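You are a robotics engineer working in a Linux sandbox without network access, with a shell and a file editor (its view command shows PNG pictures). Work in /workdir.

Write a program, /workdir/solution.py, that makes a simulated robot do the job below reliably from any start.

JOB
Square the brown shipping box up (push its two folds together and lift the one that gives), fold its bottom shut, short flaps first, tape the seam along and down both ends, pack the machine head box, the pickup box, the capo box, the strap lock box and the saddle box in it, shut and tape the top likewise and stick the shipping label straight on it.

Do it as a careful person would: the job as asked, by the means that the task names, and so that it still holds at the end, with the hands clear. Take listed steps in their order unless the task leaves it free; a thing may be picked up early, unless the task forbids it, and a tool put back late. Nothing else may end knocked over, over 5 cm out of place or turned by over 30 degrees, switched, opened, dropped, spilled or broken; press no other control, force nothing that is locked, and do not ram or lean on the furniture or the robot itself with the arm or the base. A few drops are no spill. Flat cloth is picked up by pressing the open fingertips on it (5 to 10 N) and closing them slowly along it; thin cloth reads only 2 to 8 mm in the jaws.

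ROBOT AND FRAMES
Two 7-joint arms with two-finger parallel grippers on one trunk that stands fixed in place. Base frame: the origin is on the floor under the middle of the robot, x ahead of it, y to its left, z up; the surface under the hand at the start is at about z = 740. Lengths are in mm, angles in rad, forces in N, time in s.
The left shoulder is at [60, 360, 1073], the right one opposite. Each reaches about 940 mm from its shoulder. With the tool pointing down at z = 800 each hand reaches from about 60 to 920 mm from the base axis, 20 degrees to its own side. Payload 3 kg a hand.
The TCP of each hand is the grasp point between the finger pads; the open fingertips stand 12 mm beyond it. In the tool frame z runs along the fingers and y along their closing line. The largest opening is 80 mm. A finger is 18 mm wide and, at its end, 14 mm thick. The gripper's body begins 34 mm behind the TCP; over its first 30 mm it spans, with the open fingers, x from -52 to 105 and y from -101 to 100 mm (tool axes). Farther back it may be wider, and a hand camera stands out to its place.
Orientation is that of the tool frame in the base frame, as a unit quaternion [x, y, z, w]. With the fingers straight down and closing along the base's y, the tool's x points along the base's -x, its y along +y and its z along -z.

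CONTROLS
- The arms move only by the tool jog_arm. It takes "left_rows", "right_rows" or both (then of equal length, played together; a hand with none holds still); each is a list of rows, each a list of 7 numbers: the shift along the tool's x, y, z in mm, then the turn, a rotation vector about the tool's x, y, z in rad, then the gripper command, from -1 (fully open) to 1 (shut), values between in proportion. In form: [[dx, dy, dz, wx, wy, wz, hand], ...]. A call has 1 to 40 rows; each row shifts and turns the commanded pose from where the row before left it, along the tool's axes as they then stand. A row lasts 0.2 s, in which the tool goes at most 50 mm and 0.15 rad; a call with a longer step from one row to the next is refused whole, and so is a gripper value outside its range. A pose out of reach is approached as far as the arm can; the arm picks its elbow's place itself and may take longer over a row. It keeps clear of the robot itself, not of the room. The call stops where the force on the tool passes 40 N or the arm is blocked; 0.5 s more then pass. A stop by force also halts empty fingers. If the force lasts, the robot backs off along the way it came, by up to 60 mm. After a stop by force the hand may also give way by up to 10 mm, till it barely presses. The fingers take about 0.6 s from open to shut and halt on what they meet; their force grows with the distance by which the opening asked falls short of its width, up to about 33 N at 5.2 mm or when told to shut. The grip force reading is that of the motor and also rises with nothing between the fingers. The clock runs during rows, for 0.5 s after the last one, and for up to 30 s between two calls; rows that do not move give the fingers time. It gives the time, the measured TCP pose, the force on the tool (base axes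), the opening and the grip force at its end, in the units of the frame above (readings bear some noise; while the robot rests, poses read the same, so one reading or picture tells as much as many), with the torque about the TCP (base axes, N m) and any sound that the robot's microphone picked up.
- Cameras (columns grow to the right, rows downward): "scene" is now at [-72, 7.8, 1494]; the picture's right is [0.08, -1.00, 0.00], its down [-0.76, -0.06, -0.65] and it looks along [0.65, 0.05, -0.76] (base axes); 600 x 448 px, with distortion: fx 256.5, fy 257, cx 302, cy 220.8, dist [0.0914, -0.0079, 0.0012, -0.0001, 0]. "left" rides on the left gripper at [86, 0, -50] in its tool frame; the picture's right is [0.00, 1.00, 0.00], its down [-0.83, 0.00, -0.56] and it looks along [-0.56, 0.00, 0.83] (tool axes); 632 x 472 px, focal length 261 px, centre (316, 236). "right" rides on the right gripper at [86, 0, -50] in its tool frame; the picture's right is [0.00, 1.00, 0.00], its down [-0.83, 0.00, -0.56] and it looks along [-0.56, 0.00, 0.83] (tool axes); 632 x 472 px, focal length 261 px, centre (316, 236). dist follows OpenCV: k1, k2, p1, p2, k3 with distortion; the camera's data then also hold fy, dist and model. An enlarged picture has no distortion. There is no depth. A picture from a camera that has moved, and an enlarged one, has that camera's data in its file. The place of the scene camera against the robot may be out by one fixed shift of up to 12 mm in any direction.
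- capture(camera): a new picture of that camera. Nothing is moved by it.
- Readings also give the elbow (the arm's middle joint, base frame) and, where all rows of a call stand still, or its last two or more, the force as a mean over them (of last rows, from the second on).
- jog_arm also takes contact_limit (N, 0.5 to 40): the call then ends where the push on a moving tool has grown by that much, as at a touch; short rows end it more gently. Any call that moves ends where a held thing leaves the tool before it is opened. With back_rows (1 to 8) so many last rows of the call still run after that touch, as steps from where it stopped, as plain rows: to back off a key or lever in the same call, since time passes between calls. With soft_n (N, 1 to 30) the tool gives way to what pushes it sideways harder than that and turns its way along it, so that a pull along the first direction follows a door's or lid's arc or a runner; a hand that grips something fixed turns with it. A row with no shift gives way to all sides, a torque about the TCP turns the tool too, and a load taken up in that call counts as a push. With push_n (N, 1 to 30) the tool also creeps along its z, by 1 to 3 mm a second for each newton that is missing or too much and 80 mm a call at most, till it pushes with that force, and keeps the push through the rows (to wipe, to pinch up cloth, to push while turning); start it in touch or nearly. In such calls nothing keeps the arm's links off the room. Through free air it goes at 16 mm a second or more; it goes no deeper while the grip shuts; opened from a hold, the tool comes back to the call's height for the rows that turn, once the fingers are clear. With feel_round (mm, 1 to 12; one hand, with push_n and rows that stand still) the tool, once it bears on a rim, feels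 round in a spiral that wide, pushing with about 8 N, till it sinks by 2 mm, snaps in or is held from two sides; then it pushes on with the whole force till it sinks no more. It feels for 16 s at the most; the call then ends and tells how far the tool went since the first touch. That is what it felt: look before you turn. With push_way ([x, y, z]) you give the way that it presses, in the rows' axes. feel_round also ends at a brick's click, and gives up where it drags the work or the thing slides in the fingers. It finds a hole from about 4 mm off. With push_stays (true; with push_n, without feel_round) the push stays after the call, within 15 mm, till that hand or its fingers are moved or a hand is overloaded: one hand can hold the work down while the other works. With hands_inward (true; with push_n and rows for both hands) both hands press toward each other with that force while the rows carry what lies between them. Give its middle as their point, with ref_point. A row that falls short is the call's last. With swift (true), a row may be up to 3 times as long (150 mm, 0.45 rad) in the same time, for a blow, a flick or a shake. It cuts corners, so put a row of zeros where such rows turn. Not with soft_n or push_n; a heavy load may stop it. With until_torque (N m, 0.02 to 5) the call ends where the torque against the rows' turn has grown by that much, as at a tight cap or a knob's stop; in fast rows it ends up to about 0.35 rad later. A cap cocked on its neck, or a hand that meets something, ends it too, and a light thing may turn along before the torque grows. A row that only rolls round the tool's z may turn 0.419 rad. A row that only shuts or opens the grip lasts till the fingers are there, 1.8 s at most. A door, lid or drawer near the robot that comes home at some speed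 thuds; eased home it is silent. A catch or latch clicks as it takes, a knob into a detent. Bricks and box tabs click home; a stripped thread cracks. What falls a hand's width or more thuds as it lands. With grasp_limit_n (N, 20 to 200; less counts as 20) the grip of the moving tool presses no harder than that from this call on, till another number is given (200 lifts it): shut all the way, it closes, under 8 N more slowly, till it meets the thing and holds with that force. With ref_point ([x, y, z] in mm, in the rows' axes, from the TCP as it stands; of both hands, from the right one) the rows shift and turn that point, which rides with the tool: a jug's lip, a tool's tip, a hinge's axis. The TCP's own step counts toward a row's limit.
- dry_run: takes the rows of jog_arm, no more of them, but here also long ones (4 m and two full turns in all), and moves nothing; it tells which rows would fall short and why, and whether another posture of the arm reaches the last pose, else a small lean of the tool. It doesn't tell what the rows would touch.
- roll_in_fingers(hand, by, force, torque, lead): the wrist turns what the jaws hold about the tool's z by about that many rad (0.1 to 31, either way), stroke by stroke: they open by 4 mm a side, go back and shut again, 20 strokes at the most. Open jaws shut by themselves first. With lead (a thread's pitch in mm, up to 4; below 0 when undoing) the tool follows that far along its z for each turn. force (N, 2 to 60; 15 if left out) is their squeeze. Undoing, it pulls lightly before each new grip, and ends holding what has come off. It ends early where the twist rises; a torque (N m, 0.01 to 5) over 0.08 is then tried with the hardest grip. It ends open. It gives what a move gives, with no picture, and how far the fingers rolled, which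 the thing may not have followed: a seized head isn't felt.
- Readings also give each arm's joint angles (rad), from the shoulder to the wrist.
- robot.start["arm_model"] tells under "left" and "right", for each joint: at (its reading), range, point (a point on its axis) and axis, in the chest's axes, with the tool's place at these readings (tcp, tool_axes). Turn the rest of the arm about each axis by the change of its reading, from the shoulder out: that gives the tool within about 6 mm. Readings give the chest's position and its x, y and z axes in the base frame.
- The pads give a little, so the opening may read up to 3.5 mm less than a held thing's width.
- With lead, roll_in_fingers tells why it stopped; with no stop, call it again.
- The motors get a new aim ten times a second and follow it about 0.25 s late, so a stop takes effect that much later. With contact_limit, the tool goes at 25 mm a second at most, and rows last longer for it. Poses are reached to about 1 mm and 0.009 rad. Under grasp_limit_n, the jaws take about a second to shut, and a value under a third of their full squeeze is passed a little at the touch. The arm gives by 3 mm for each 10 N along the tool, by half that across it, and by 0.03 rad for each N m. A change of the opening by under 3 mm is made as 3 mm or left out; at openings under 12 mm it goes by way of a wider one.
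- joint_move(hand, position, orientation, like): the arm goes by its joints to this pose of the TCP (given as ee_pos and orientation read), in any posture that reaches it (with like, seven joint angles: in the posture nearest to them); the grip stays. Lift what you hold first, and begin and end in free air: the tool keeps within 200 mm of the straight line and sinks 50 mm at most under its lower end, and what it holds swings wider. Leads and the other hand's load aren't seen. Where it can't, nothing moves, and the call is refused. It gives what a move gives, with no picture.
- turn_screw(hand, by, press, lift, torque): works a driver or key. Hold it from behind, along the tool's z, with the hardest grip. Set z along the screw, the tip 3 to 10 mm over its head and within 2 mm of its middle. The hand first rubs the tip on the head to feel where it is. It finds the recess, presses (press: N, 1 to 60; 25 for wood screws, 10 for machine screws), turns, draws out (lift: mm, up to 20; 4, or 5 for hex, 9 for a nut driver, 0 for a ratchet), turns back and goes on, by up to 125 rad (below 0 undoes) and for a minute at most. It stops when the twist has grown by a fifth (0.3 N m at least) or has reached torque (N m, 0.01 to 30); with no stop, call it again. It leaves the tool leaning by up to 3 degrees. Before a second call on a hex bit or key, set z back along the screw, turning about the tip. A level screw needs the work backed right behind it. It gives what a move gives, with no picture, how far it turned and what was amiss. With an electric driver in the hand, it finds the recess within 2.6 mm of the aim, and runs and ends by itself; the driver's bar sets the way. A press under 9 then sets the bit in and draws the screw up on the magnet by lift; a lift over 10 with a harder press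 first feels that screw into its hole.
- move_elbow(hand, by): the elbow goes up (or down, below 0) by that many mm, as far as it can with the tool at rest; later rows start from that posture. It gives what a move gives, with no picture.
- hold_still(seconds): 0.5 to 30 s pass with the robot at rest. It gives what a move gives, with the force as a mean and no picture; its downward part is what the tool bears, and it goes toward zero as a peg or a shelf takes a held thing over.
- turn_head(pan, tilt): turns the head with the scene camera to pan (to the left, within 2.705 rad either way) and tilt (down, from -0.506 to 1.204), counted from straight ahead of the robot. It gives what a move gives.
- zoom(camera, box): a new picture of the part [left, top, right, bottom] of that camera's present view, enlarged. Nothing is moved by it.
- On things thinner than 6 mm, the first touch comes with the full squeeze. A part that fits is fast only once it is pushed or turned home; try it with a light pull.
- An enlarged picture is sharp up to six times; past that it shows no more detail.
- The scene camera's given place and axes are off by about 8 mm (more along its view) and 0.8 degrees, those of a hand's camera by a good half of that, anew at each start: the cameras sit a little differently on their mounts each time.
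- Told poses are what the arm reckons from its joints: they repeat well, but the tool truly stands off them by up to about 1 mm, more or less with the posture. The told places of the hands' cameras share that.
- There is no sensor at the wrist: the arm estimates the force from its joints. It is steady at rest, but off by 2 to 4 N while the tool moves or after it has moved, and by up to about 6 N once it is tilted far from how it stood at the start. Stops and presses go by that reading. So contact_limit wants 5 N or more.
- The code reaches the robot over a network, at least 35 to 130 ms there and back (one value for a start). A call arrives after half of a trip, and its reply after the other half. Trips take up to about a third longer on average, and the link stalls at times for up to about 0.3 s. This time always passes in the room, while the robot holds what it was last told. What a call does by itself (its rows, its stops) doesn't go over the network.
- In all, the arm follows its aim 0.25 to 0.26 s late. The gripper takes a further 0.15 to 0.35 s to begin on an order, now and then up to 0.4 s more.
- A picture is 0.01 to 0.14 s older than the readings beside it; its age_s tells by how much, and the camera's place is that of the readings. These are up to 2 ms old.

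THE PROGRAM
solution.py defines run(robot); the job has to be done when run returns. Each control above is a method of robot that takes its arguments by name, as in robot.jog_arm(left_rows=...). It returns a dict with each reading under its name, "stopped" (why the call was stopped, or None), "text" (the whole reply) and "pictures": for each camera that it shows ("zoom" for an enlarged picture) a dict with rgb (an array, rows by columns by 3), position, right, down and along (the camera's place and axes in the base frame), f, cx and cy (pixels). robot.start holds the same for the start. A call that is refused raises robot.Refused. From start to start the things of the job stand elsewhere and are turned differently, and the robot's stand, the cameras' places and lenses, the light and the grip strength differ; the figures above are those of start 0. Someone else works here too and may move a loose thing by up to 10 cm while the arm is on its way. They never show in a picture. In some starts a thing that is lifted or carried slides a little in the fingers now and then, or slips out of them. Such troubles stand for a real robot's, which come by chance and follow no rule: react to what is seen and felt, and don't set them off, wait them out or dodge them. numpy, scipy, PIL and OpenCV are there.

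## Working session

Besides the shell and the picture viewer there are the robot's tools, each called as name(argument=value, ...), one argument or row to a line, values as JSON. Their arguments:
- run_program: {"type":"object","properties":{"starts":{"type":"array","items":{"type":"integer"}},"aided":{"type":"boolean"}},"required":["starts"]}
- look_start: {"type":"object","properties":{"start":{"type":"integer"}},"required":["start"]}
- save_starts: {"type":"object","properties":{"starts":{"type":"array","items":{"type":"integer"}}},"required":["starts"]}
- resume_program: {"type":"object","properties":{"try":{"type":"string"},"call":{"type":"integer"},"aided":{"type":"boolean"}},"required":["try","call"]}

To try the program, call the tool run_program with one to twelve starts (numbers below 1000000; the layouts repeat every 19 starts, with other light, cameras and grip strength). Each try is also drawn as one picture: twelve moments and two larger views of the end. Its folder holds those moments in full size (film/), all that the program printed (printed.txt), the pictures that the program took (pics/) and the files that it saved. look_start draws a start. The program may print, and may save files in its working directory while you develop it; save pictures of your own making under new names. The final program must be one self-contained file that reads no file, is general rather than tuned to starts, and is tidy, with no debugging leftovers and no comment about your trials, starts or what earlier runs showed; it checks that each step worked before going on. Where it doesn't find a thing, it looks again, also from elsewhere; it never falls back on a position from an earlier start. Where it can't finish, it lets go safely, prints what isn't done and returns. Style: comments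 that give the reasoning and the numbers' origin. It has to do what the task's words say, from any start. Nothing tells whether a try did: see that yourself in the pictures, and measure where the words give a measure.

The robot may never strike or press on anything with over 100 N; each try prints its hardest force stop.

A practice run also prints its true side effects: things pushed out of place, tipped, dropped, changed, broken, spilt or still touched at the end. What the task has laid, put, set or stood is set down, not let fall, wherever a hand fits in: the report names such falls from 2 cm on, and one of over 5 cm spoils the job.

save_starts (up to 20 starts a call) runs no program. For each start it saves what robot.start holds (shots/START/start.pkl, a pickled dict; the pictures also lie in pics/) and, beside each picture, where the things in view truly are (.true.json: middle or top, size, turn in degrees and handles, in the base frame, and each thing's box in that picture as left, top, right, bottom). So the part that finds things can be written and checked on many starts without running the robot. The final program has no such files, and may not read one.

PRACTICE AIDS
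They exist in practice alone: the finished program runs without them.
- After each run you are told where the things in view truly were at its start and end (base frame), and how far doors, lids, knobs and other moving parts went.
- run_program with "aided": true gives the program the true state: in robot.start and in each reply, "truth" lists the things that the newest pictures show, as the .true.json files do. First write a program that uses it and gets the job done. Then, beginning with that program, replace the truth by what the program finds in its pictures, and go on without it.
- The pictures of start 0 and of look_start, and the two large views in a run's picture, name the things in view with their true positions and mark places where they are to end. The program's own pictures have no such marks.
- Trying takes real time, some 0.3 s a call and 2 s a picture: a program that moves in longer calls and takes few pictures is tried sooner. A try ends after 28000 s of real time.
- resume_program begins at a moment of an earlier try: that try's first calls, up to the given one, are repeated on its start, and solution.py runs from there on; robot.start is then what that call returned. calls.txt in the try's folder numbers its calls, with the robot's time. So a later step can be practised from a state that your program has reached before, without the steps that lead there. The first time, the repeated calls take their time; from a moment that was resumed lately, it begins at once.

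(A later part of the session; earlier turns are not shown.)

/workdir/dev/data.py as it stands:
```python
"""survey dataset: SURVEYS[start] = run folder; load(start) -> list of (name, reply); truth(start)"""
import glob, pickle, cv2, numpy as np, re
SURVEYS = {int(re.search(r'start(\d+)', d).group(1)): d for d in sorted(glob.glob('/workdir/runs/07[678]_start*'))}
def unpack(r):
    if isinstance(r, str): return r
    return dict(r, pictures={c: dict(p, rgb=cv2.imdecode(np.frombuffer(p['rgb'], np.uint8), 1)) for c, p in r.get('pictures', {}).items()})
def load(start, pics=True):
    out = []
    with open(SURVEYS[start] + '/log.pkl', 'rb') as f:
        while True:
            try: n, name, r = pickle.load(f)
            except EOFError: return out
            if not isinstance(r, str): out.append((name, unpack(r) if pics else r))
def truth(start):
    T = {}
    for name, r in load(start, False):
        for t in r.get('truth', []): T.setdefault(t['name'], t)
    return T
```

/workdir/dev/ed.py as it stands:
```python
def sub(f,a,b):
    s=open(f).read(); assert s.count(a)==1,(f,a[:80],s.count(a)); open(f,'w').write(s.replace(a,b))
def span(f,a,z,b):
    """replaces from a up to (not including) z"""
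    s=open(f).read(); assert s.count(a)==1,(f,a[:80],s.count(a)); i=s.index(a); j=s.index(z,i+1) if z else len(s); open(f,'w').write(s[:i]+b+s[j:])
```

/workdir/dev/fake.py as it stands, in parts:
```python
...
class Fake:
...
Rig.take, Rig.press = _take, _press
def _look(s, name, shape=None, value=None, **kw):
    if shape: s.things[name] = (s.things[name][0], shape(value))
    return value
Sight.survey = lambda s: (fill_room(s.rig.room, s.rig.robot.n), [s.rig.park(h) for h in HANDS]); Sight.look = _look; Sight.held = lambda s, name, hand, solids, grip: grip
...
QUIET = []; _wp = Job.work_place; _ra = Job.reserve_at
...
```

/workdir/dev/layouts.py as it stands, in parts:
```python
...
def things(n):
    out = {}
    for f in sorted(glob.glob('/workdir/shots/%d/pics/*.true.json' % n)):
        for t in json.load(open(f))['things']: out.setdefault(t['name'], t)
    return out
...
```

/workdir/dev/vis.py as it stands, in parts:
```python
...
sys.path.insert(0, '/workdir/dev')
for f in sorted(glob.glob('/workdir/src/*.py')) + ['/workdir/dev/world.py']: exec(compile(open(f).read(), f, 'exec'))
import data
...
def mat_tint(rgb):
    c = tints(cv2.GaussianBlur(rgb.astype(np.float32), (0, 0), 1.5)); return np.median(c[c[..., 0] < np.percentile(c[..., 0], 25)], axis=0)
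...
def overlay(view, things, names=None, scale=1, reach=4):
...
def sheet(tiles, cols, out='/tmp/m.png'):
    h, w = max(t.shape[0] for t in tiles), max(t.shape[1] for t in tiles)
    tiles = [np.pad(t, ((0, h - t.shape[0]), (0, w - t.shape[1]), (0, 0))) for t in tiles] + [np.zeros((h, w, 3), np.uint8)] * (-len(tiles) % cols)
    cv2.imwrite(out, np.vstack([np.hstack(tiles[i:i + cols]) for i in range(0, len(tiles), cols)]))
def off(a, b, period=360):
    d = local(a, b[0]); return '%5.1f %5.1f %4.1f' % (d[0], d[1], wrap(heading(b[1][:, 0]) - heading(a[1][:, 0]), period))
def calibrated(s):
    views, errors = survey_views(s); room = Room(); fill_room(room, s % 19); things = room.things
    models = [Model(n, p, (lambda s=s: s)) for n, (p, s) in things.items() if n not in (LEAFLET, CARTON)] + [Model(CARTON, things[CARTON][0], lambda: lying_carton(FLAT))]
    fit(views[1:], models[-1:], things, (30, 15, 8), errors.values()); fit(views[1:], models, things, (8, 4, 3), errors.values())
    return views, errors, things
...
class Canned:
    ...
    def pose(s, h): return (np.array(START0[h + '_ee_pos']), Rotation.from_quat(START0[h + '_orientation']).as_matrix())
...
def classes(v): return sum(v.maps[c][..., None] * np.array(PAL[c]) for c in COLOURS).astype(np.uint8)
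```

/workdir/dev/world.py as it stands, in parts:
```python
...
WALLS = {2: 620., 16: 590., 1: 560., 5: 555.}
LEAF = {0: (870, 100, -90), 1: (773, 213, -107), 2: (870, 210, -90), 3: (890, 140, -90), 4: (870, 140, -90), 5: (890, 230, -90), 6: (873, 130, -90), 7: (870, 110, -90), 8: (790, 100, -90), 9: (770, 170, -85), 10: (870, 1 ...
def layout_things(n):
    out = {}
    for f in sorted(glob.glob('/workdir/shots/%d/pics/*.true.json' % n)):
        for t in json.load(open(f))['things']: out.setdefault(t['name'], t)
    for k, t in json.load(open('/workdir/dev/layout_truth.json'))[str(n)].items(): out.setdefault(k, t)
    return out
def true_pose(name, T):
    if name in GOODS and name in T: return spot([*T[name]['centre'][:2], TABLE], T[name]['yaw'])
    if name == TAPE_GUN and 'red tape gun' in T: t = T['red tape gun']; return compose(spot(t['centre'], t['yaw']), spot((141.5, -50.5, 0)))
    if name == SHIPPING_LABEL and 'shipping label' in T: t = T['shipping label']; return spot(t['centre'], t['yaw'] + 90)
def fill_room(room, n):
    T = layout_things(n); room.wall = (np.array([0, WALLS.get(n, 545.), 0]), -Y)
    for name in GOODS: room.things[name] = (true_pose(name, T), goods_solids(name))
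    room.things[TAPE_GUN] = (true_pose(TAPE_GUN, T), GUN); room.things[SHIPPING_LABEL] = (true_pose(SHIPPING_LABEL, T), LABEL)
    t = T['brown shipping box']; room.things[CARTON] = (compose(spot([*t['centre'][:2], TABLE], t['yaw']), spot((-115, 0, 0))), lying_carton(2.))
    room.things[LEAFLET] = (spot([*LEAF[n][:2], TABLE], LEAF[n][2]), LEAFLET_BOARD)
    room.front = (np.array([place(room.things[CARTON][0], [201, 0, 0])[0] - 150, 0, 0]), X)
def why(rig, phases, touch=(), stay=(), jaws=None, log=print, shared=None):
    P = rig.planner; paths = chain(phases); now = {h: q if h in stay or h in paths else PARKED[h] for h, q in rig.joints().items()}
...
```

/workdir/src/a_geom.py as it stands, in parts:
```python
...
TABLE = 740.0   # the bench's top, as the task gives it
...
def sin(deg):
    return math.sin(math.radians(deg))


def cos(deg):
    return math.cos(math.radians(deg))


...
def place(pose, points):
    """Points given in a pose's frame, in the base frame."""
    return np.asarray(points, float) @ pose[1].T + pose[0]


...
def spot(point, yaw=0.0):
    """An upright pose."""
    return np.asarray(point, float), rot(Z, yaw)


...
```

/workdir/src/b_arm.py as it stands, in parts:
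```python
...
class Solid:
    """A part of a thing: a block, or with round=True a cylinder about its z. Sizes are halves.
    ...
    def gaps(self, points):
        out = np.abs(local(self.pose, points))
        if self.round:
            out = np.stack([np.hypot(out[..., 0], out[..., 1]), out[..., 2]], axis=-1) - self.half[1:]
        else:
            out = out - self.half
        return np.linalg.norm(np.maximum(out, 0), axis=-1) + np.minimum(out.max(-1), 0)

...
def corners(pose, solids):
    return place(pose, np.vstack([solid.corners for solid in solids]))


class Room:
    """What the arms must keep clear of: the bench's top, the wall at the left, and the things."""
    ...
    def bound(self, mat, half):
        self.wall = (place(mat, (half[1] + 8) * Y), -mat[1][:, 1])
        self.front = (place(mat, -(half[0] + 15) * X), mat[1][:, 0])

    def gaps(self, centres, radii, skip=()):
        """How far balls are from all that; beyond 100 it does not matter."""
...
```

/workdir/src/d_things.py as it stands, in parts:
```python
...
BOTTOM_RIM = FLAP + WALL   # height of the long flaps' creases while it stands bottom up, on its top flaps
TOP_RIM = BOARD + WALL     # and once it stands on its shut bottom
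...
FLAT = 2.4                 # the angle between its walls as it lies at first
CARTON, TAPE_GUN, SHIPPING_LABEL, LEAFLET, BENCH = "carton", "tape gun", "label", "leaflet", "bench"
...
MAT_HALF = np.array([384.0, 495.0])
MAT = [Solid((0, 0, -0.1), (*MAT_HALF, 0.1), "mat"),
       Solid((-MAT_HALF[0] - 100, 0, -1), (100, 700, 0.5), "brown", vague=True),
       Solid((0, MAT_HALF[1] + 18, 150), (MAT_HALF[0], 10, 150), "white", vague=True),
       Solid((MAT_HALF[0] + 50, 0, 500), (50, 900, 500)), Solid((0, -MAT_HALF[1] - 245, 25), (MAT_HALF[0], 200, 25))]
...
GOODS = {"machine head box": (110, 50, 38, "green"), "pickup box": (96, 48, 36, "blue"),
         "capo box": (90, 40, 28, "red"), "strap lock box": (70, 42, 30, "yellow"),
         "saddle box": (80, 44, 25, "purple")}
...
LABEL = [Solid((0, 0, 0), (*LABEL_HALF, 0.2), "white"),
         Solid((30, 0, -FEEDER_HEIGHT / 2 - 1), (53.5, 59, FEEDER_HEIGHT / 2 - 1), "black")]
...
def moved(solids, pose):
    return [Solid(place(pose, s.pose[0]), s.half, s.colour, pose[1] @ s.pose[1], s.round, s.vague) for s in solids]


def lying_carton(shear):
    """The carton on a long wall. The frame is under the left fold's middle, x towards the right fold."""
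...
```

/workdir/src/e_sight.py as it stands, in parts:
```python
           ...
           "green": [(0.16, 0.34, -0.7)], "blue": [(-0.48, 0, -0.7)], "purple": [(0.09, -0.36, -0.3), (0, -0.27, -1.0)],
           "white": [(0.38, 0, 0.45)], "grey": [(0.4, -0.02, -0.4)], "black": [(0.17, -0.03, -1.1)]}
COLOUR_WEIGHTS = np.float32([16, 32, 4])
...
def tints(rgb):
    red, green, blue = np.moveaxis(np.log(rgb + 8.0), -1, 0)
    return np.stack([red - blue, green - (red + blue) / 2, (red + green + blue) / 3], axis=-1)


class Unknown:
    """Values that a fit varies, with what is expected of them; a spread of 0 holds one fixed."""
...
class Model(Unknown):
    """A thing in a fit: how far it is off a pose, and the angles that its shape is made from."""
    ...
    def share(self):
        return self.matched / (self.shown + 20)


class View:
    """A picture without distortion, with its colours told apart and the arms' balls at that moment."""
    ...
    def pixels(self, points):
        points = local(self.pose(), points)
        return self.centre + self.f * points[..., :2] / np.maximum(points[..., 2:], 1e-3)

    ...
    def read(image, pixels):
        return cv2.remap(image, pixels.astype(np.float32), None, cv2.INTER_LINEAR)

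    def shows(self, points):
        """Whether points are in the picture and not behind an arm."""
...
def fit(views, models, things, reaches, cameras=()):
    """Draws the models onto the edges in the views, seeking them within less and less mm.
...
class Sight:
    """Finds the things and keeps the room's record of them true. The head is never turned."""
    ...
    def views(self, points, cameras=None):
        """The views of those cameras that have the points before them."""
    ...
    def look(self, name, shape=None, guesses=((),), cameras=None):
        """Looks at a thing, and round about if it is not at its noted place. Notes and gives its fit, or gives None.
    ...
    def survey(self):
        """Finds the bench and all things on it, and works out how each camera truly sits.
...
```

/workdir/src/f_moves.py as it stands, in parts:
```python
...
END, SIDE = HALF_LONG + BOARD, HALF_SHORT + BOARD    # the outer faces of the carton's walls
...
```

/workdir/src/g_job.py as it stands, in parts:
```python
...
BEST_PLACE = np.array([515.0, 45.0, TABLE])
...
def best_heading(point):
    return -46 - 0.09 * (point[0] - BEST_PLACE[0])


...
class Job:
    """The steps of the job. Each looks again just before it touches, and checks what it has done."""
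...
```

```bash
cd /workdir && cat runs/079_start41/trace.txt | cut -c1-200 && cat >> dev/vis.py <<'E'
def rich(x):
    if isinstance(x, dict) and '__solid' in x: d = x['__solid']; return Solid(d['pose'][0], d['half'], d['colour'], d['pose'][1], d['round'], d.get('vague', False))
    if isinstance(x, dict): return {k: rich(v) for k, v in x.items()}
    if isinstance(x, (list, tuple)): return type(x)(rich(v) for v in x)
    return x
def load_look(run, start, call):
    L = rich(pickle.load(open('/workdir/runs/%03d_start%d/look_%04d.pkl' % (run, start, call), 'rb'))); views = []
    for d in L['views']:
        raw = cv2.imdecode(np.frombuffer(d['rgb'], np.uint8), 1); v = View(dict(d['pic'], rgb=raw), Unknown(d['error'], [0] * 6), d['mat'], d['balls']); v.raw, v.camera = raw, d['camera']; views.append(v)
    L['views'] = views; return L
def relook(L, *form):
    s = Sight.__new__(Sight); s.things = dict(L['things']); s.things[L['name']] = L['before']; s.round_about = lambda *a: L['views']
    return s, s.look(L['name'], *form)
def true_of(L): return true_pose(L['name'], L['truth'])
E
```

```text
== step 0 at call 0, clock 0, real 0: find the things
   look #6 carton s share 0.98 of 982 moved [ 2.3 -1.6] -0.1  ERR [-1.6  4.8] 0.1 BOX [535.0, 171.0, 742.0] y-90.0 t0 1s
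   look #8 leaflet s share 0.96 of 471 moved [-2.8  8.6] -0.1  no truth  2s
   look #10 tape gun s share 0.89 of 836 moved [ -5.5 -14.5] -5.5  no truth  2s
   look #12 label s share 0.60 of 1230 moved [-1.4 12.8] 14.6  ERR [-36.   -1.2] -179.6  2s
   look #14 machine head box s share 0.80 of 384 moved [-1.9  2.2] 3.9  ERR [-2.   5.3] 0.1  1s
   look #16 pickup box s share 0.82 of 360 moved [-7.3 20.7] -8.3  ERR [-2.1  4.8] -0.2  1s
   look #18 capo box s share 0.84 of 324 moved [15.1 13.8] -5.7  ERR [3.8 4.6] -0.3  1s
   look #20 strap lock box s share 0.85 of 276 moved [-14.3  -4.8] -72.7  ERR [ 1.1 -5.6] -1.3  1s
   look #22 saddle box s share 0.86 of 288 moved [0.9 3.5] -3.3  ERR [-0.4  5.5] 0.3  1s
   plan (0, 25) 1.5
   plan (0, 25) 1.5
   plan (0, 25) 1.5
   plan (0, 25) 1.5
survey benc 753 44 0.1 (0.96) cart [ 0.5 -0.5] -0.1 (1.00) leaf 876 131 -90.0 (0.98) tape [-1.9 -2.1] -0.2 (0.86) labe [-30.    2.3] -179.9 (0.57) mach [-0.5  0.4] -0.2 (0.85) pick [-0.6 -0.2] -0.2 (0
{'scene': array([ 1.6, -0.4,  8.5,  1.2,  0. , -0.3]), 'left': array([ 2.9,  4. ,  0.7, -0.3,  0.1, -0.4]), 'right': array([ 0.8, -1.2,  1.8,  0.4,  0. , -0.1])}
      peek #40 end BOX [535.0, 171.0, 742.0] y-90.0 t0
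```

```bash
cd /workdir && cat > /tmp/b.py <<'E'
exec(open('/workdir/dev/vis.py').read())
tiles = []
for st, call in ((41, 12), (45, 12)):
    L = load_look(79, st, call); print(L['name'], L['truth'].get('label feeder'))
    v = L['views'][0]; th = L['things']; tiles.append(overlay(v, th, [L['name']]))
    m = Model(L['name'], true_of(L), lambda: LABEL); fit([v], [m], th, (16, 8, 5, 3)); print(m.share(), m.shown)
    tiles.append(overlay(v, dict(th, label=(m.pose(), LABEL)), [L['name']])); tiles.append(classes(v))
sheet(tiles, 3)
E
python3 /tmp/b.py
```

```text
label None
0.7556221889055472 1314.0
label None
0.7556221889055472 1314.0
```

View /tmp/m.png

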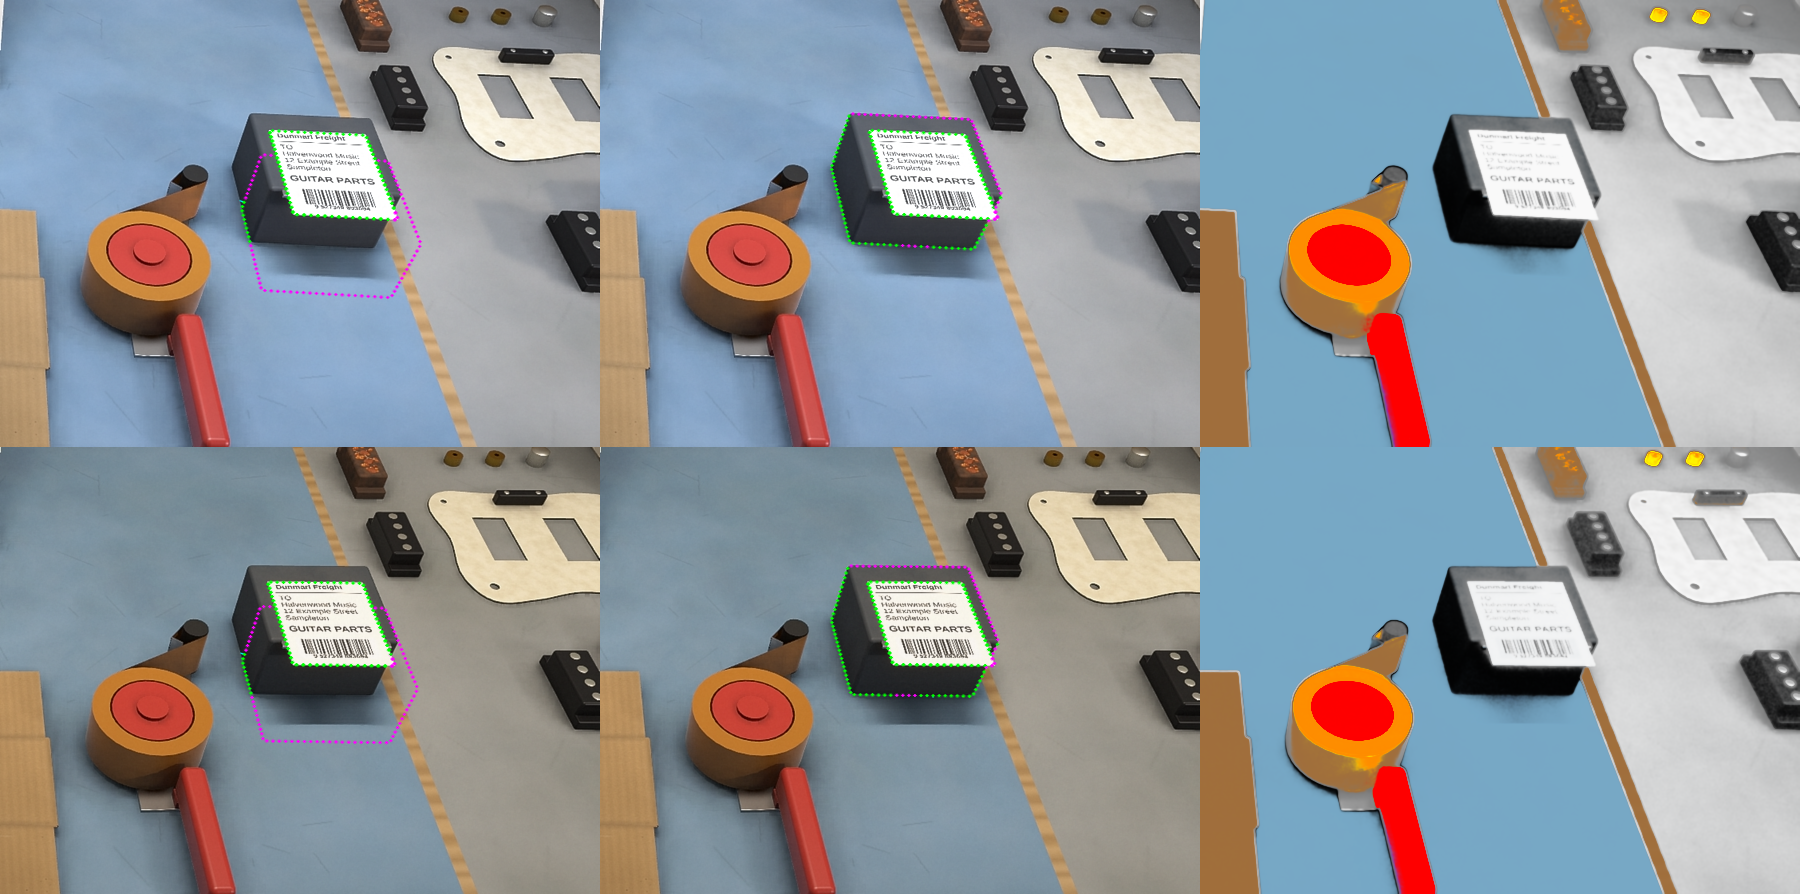

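```bash
cd /workdir && cat > /tmp/b.py <<'E'
exec(open('/workdir/dev/vis.py').read())
np.set_printoptions(precision=2)
for s in range(19, 40, 2):
    views, errors, things = calibrated(s); out = []
    for v in views[1:2] + views[4:]:
        P = place(things[SHIPPING_LABEL][0], [(70, y, -1) for y in range(-40, 41, 10)])
        if v.shows(P).all():
            mat = mat_tint([w for w in views[1:] if w.camera == v.camera][0].raw)
            out.append('%s%s' % (v.camera[0], np.median(tints(v.read(v.rgb, v.pixels(P)[None]))[0], axis=0) - mat))
    print(s, *out)
E
python3 /tmp/b.py
```

```text
19 s[ 0.23 -0.02 -0.48]
21 s[ 0.25 -0.02 -0.46]
23 s[ 0.22 -0.01 -0.48]
25 s[ 0.26 -0.02 -0.32]
27 s[ 0.27 -0.02 -0.4 ]
29 s[ 0.26 -0.02 -0.29]
31 s[ 0.26 -0.02 -0.41]
33 s[ 0.25 -0.02 -0.47]
35 s[ 0.26 -0.01 -0.46]
37 s[ 0.3  -0.01 -0.42]
39 s[ 0.25 -0.02 -0.39]
```

```bash
cd /workdir && PYTHONPATH=dev python3 - <<'E'
from ed import *
sub('src/e_sight.py', '"black": [(0.17, -0.03, -1.1)]}', '"black": [(0.17, -0.03, -1.1), (0.24, -0.02, -0.5)]}')
E
cat > /tmp/b.py <<'E'
exec(open('/workdir/dev/vis.py').read())
tiles = []
for f in sorted(glob.glob('/workdir/runs/079_*/look_*.pkl')):
    st, call = int(f.split('start')[1].split('/')[0]), int(f[-8:-4])
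    L = load_look(79, st, call)
    if L['name'] not in (SHIPPING_LABEL, *GOODS): continue
    s, m = relook(L); t = true_of(L)
    print(st, call, L['name'], m and '%.2f' % m.share(), m and t is not None and off(m.pose(), t, 180 if L['name'] in GOODS else 360))
    if m and L['name'] in GOODS and st in (43, 50):
        v = L['views'][0]; im = overlay(v, s.things, [L['name']], 2); c = (v.pixels(corners(*s.things[L['name']]).mean(0)) * 2).astype(int); tiles.append(im[max(0, c[1] - 160):c[1] + 160, max(0, c[0] - 190):c[0] + 190])
sheet(tiles[:15], 5)
E
python3 /tmp/b.py
```

```text
41 12 label 0.90   4.9   1.1  0.2
41 14 machine head box 0.79  -2.0   5.3  0.1
41 16 pickup box 0.81  -2.1   4.8 -0.1
41 18 capo box 0.84   3.8   4.6 -0.3
41 20 strap lock box 0.85   1.1  -5.6 -1.3
41 22 saddle box 0.86  -0.4   5.5  0.3
43 12 label 0.93   1.4  16.6 -0.2
43 13 label 0.93   1.4  16.5 -0.3
43 14 label 0.93   1.3  16.6 -0.2
43 18 label None None
43 19 label None None
43 20 label None None
43 26 label 0.79   1.8   2.4 -0.9
43 27 label 0.86   1.8   2.2 -0.7
43 28 label 0.78   1.7   2.3 -0.9
43 32 machine head box 0.82 -14.9 -12.5  1.4
43 34 pickup box 0.79 -14.1 -11.3  1.0
43 36 capo box 0.63  -8.6 -15.9  0.2
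43 38 strap lock box 0.78   6.3 -18.3 -1.1
43 40 saddle box 0.84 -10.5  13.8 -0.6
45 12 label 0.91  -1.6   9.4  0.3
45 14 machine head box 0.82 -10.3  -5.1  0.0
45 16 pickup box 0.80 -10.1   5.5  0.5
45 18 capo box 0.83 -11.2   4.2  0.3
45 20 strap lock box 0.81  -9.6   5.1 -1.8
45 22 saddle box 0.64  -3.9   9.9 -0.3
50 12 label 0.89   0.7  -4.4  0.2
50 13 label 0.88   0.8  -4.3  0.2
50 14 label 0.87   0.7  -4.3  0.2
50 18 label None None
50 19 label None None
50 20 label None None
50 26 label 0.81   0.3  -2.6  0.7
50 30 machine head box 0.65   1.8   6.1 -0.3
50 32 pickup box 0.67  -4.0   2.8  0.2
50 34 capo box 0.70   1.1   5.7  0.2
50 36 strap lock box 0.80  -6.4   2.0 -1.3
50 38 saddle box 0.72   5.3  -2.3 -0.2
```

View /tmp/m.png

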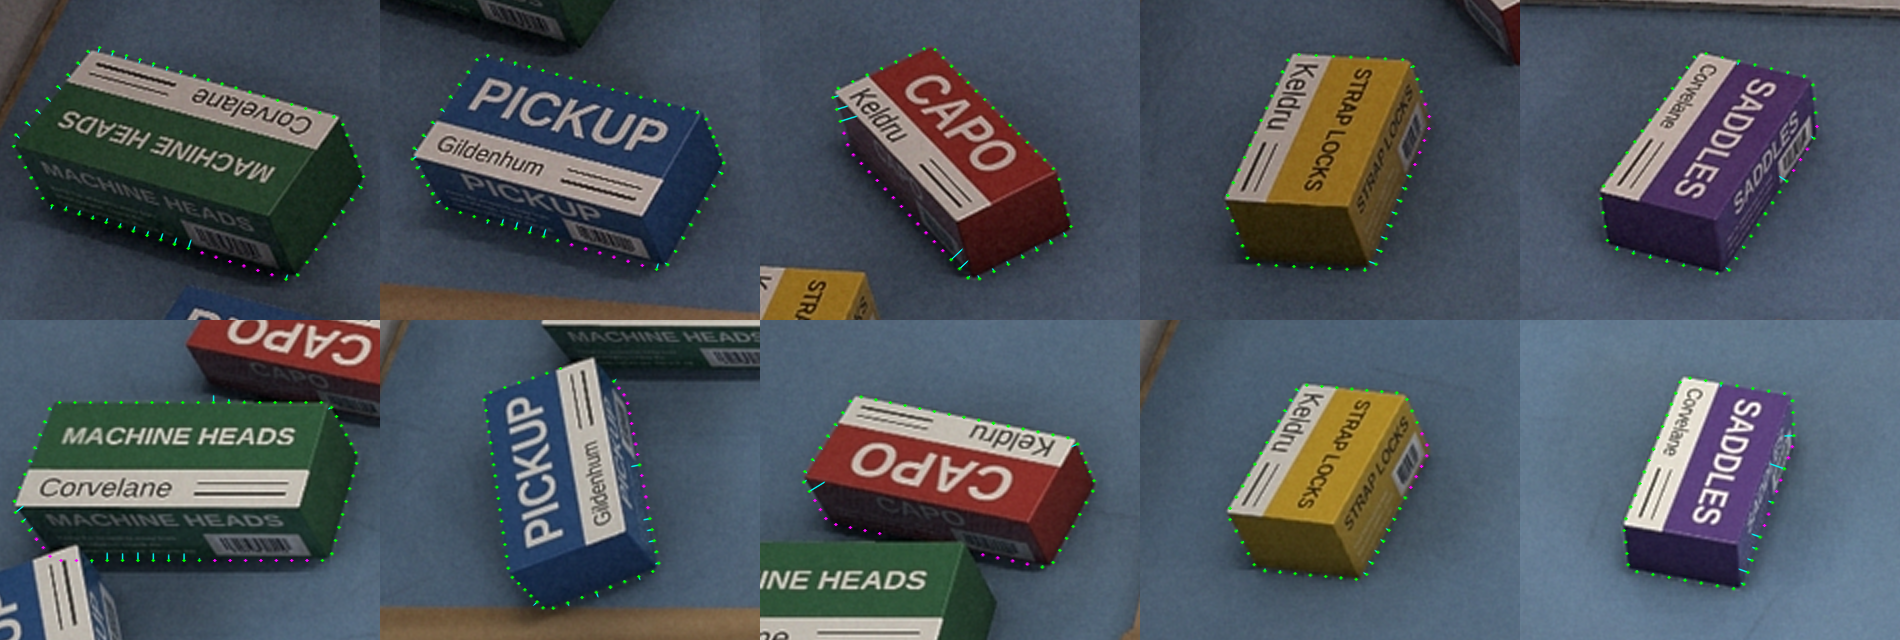

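```bash
cd /workdir && PYTHONPATH=dev python3 - <<'E'
from ed import *
f = 'dev/world.py'
span(f, 'WALLS = ', 'def layout_things', '''MATS = {0: (702, 43), 1: (653, 42), 2: (702, 141), 5: (702, 43), 15: (702, 43), 16: (852, 94), 18: (852, 42), **{k: (752, 42) for k in (3, 4, 6, 7, 10, 13, 14)}, **{k: (652, 43) for k in (8, 9, 11, 12, 17)}}
LEAF = {0: (854, 113, -96), 1: (773, 213, -107), 2: (849, 212, -89), 5: (883, 213, -89), 8: (774, 132, -90), 17: (774, 132, -90), 9: (804, 193, -85), 11: (774, 90, -97), 12: (783, 99, -75), 13: (911, 232, -87), 15: (846, 141, -90), 16: (1005, 225, -85), 18: (985, 125, -84), **{k: (875, 130, -90) for k in (3, 4, 6, 7, 10, 14)}}
''')
sub(f, "T = layout_things(n); room.wall = (np.array([0, WALLS.get(n, 545.), 0]), -Y)", "T = layout_things(n); room.things[BENCH] = (spot((*MATS[n], TABLE)), MAT); room.bound(room.things[BENCH][0], MAT_HALF)")
sub(f, "    room.front = (np.array([place(room.things[CARTON][0], [201, 0, 0])[0] - 150, 0, 0]), X)\n", "")
sub(f, "lying_carton(2.))", "lying_carton(FLAT))")
E
cat >> dev/world.py <<'E'
def plan_view(things, title='', extra=(), S=0.36):
    im = np.full((290, 380, 3), 255, np.uint8); px = lambda p: (int((640 - p[1]) * S * 0.95), int((1020 - p[0]) * S))
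    for name, (pose, solids) in [*things.items(), *extra]:
        for s in moved(solids, pose)[:1 if name in (BENCH, LEAFLET) else 99]:
            pts = place(s.pose, [np.array([cos(a), sin(a), 0]) * s.half for a in range(0, 360, 20)]) if s.round else s.corners
            col = dict(green=(0, 150, 0), blue=(255, 0, 0), red=(0, 0, 220), yellow=(0, 190, 220), purple=(200, 0, 160), brown=(60, 110, 160), mat=(230, 200, 160)).get((s.colour or 'x').split()[0], (90, 90, 90))
            cv2.polylines(im, [cv2.convexHull(np.array([px(p) for p in pts]))], True, (0, 0, 0) if name == 'x' else col)
    for x in range(300, 1000, 100):
        for y in range(-400, 600, 100): im[px((x, y))[1], px((x, y))[0]] = 0
    cv2.drawMarker(im, px((500, 0)), (0, 0, 0), 0, 6); cv2.putText(im, title, (4, 14), 0, 0.45, (0, 0, 0)); im[-1] = im[:, -1] = 0
    return im
E
cat > /tmp/b.py <<'E'
exec(open('/workdir/dev/vis.py').read())
tiles = []
for n in range(19):
    room = Room(); fill_room(room, n); C = room.things[CARTON][0]
    P = place(C, [(402, y, 25) for y in range(-50, 51, 10)]); g = room.gaps(P, 0, [k for k in room.things if k != TAPE_GUN]).min()
    P = place(C, [(0, y, 20) for y in range(-50, 51, 10)]); b = room.gaps(P, 0, [k for k in room.things if k not in GOODS]).min()
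    tiles.append(plan_view(room.things, 'L%d gun %d box %d' % (n, g, b), [('x', (spot(BEST_PLACE, -46), [Solid((0, 0, 0), (END, SIDE, 1))]))]))
sheet(tiles, 5)
E
python3 /tmp/b.py
```

```text
(no output)
```

View /tmp/m.png

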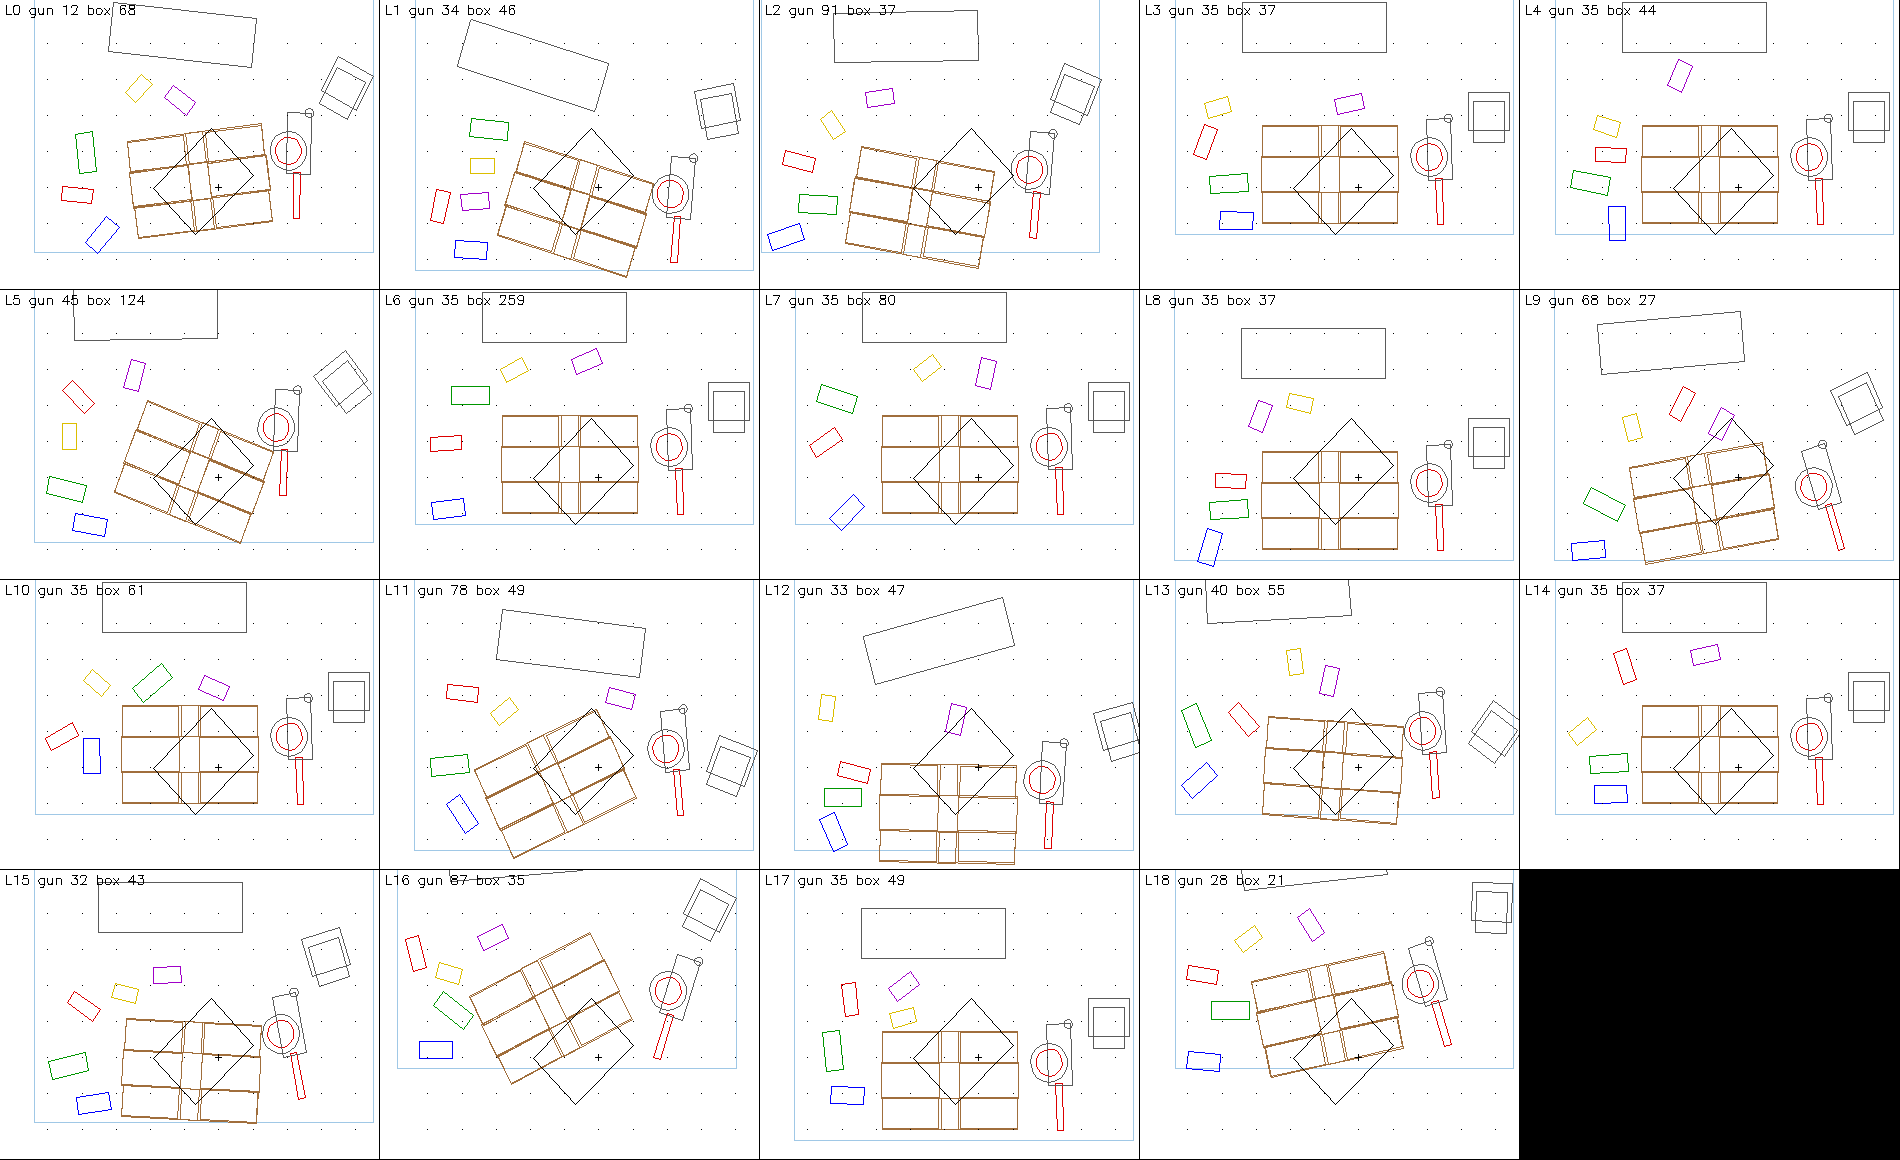

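```bash
cd /workdir && sed -i 's/^def _look(s, name, shape=None, value=None, \*\*kw):/def _look(s, name, shape=None, guesses=((),), **kw):/; s/^    if shape: s.things\[name\] = (s.things\[name\]\[0\], shape(value))/    if shape: s.things[name] = (s.things[name][0], shape(*guesses[0]))/; s/^    return value$/    return Model(name, s.things[name][0], None, guesses[0])/' dev/fake.py && cat > /tmp/c.py <<'E'
import sys; A = sys.argv[1:]; sys.argv = sys.argv[:1]
src = open('/workdir/dev/fake.py').read().split("if __name__")[0]; exec(src)
robot = Fake(18); job = Job(robot); job.sight.survey(); QUIET.append(0)
for n in GOODS: del job.things[n]
for x in eval(A[0]):
    for y in (-10, 45, 100, 150):
        t0 = time.time(); p = np.array([x, y, TABLE]); h = best_heading(p)
        print(x, y, ' '.join('%d: %.1f/%.1f' % (h + d, _ra(job, spot(p, h + d), BOTTOM_RIM), _ra(job, spot(p, h + d), TOP_RIM)) for d in (-6, 0, 6)), '%.0fs' % (time.time() - t0), flush=True)
E
(python3 /tmp/c.py 470,560 > /tmp/o1.txt & python3 /tmp/c.py 515,600 > /tmp/o2.txt; wait); cat /tmp/o1.txt /tmp/o2.txt | sort -n
```

```text
470 -10 -47: 0.3/0.2 -41: 0.4/0.1 -35: 0.3/-0.5 18s
470 100 -47: -9.0/-9.0 -41: -0.5/-0.1 -35: 0.5/-9.0 25s
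470 150 -47: -9.0/-9.0 -41: -9.0/-9.0 -35: -9.0/-9.0 31s
470 45 -47: -0.2/0.5 -41: 0.5/0.5 -35: 0.4/0.3 18s
515 -10 -52: 0.5/0.1 -46: 0.5/-0.2 -40: 0.5/-9.0 19s
515 100 -52: -9.0/-9.0 -46: -9.0/-0.1 -40: -9.0/-9.0 21s
515 150 -52: -9.0/-9.0 -46: -9.0/-9.0 -40: -9.0/-9.0 19s
515 45 -52: -9.0/0.2 -46: 0.4/0.3 -40: 0.5/-9.0 15s
560 -10 -56: 0.5/-0.0 -50: 0.5/-0.2 -44: -9.0/-9.0 10s
560 100 -56: -9.0/-0.0 -50: -9.0/0.1 -44: -9.0/-9.0 22s
560 150 -56: -9.0/-9.0 -50: -9.0/-9.0 -44: -9.0/-9.0 21s
560 45 -56: -9.0/0.1 -50: 0.2/0.3 -44: -9.0/-9.0 19s
600 -10 -59: 0.5/-0.4 -53: 0.2/-9.0 -47: -9.0/-9.0 11s
600 100 -59: -0.4/0.3 -53: -0.3/-9.0 -47: -9.0/-9.0 11s
600 150 -59: -9.0/-0.3 -53: -9.0/-9.0 -47: -9.0/-9.0 10s
600 45 -59: 0.5/0.1 -53: 0.5/-9.0 -47: -9.0/-9.0 9s
```

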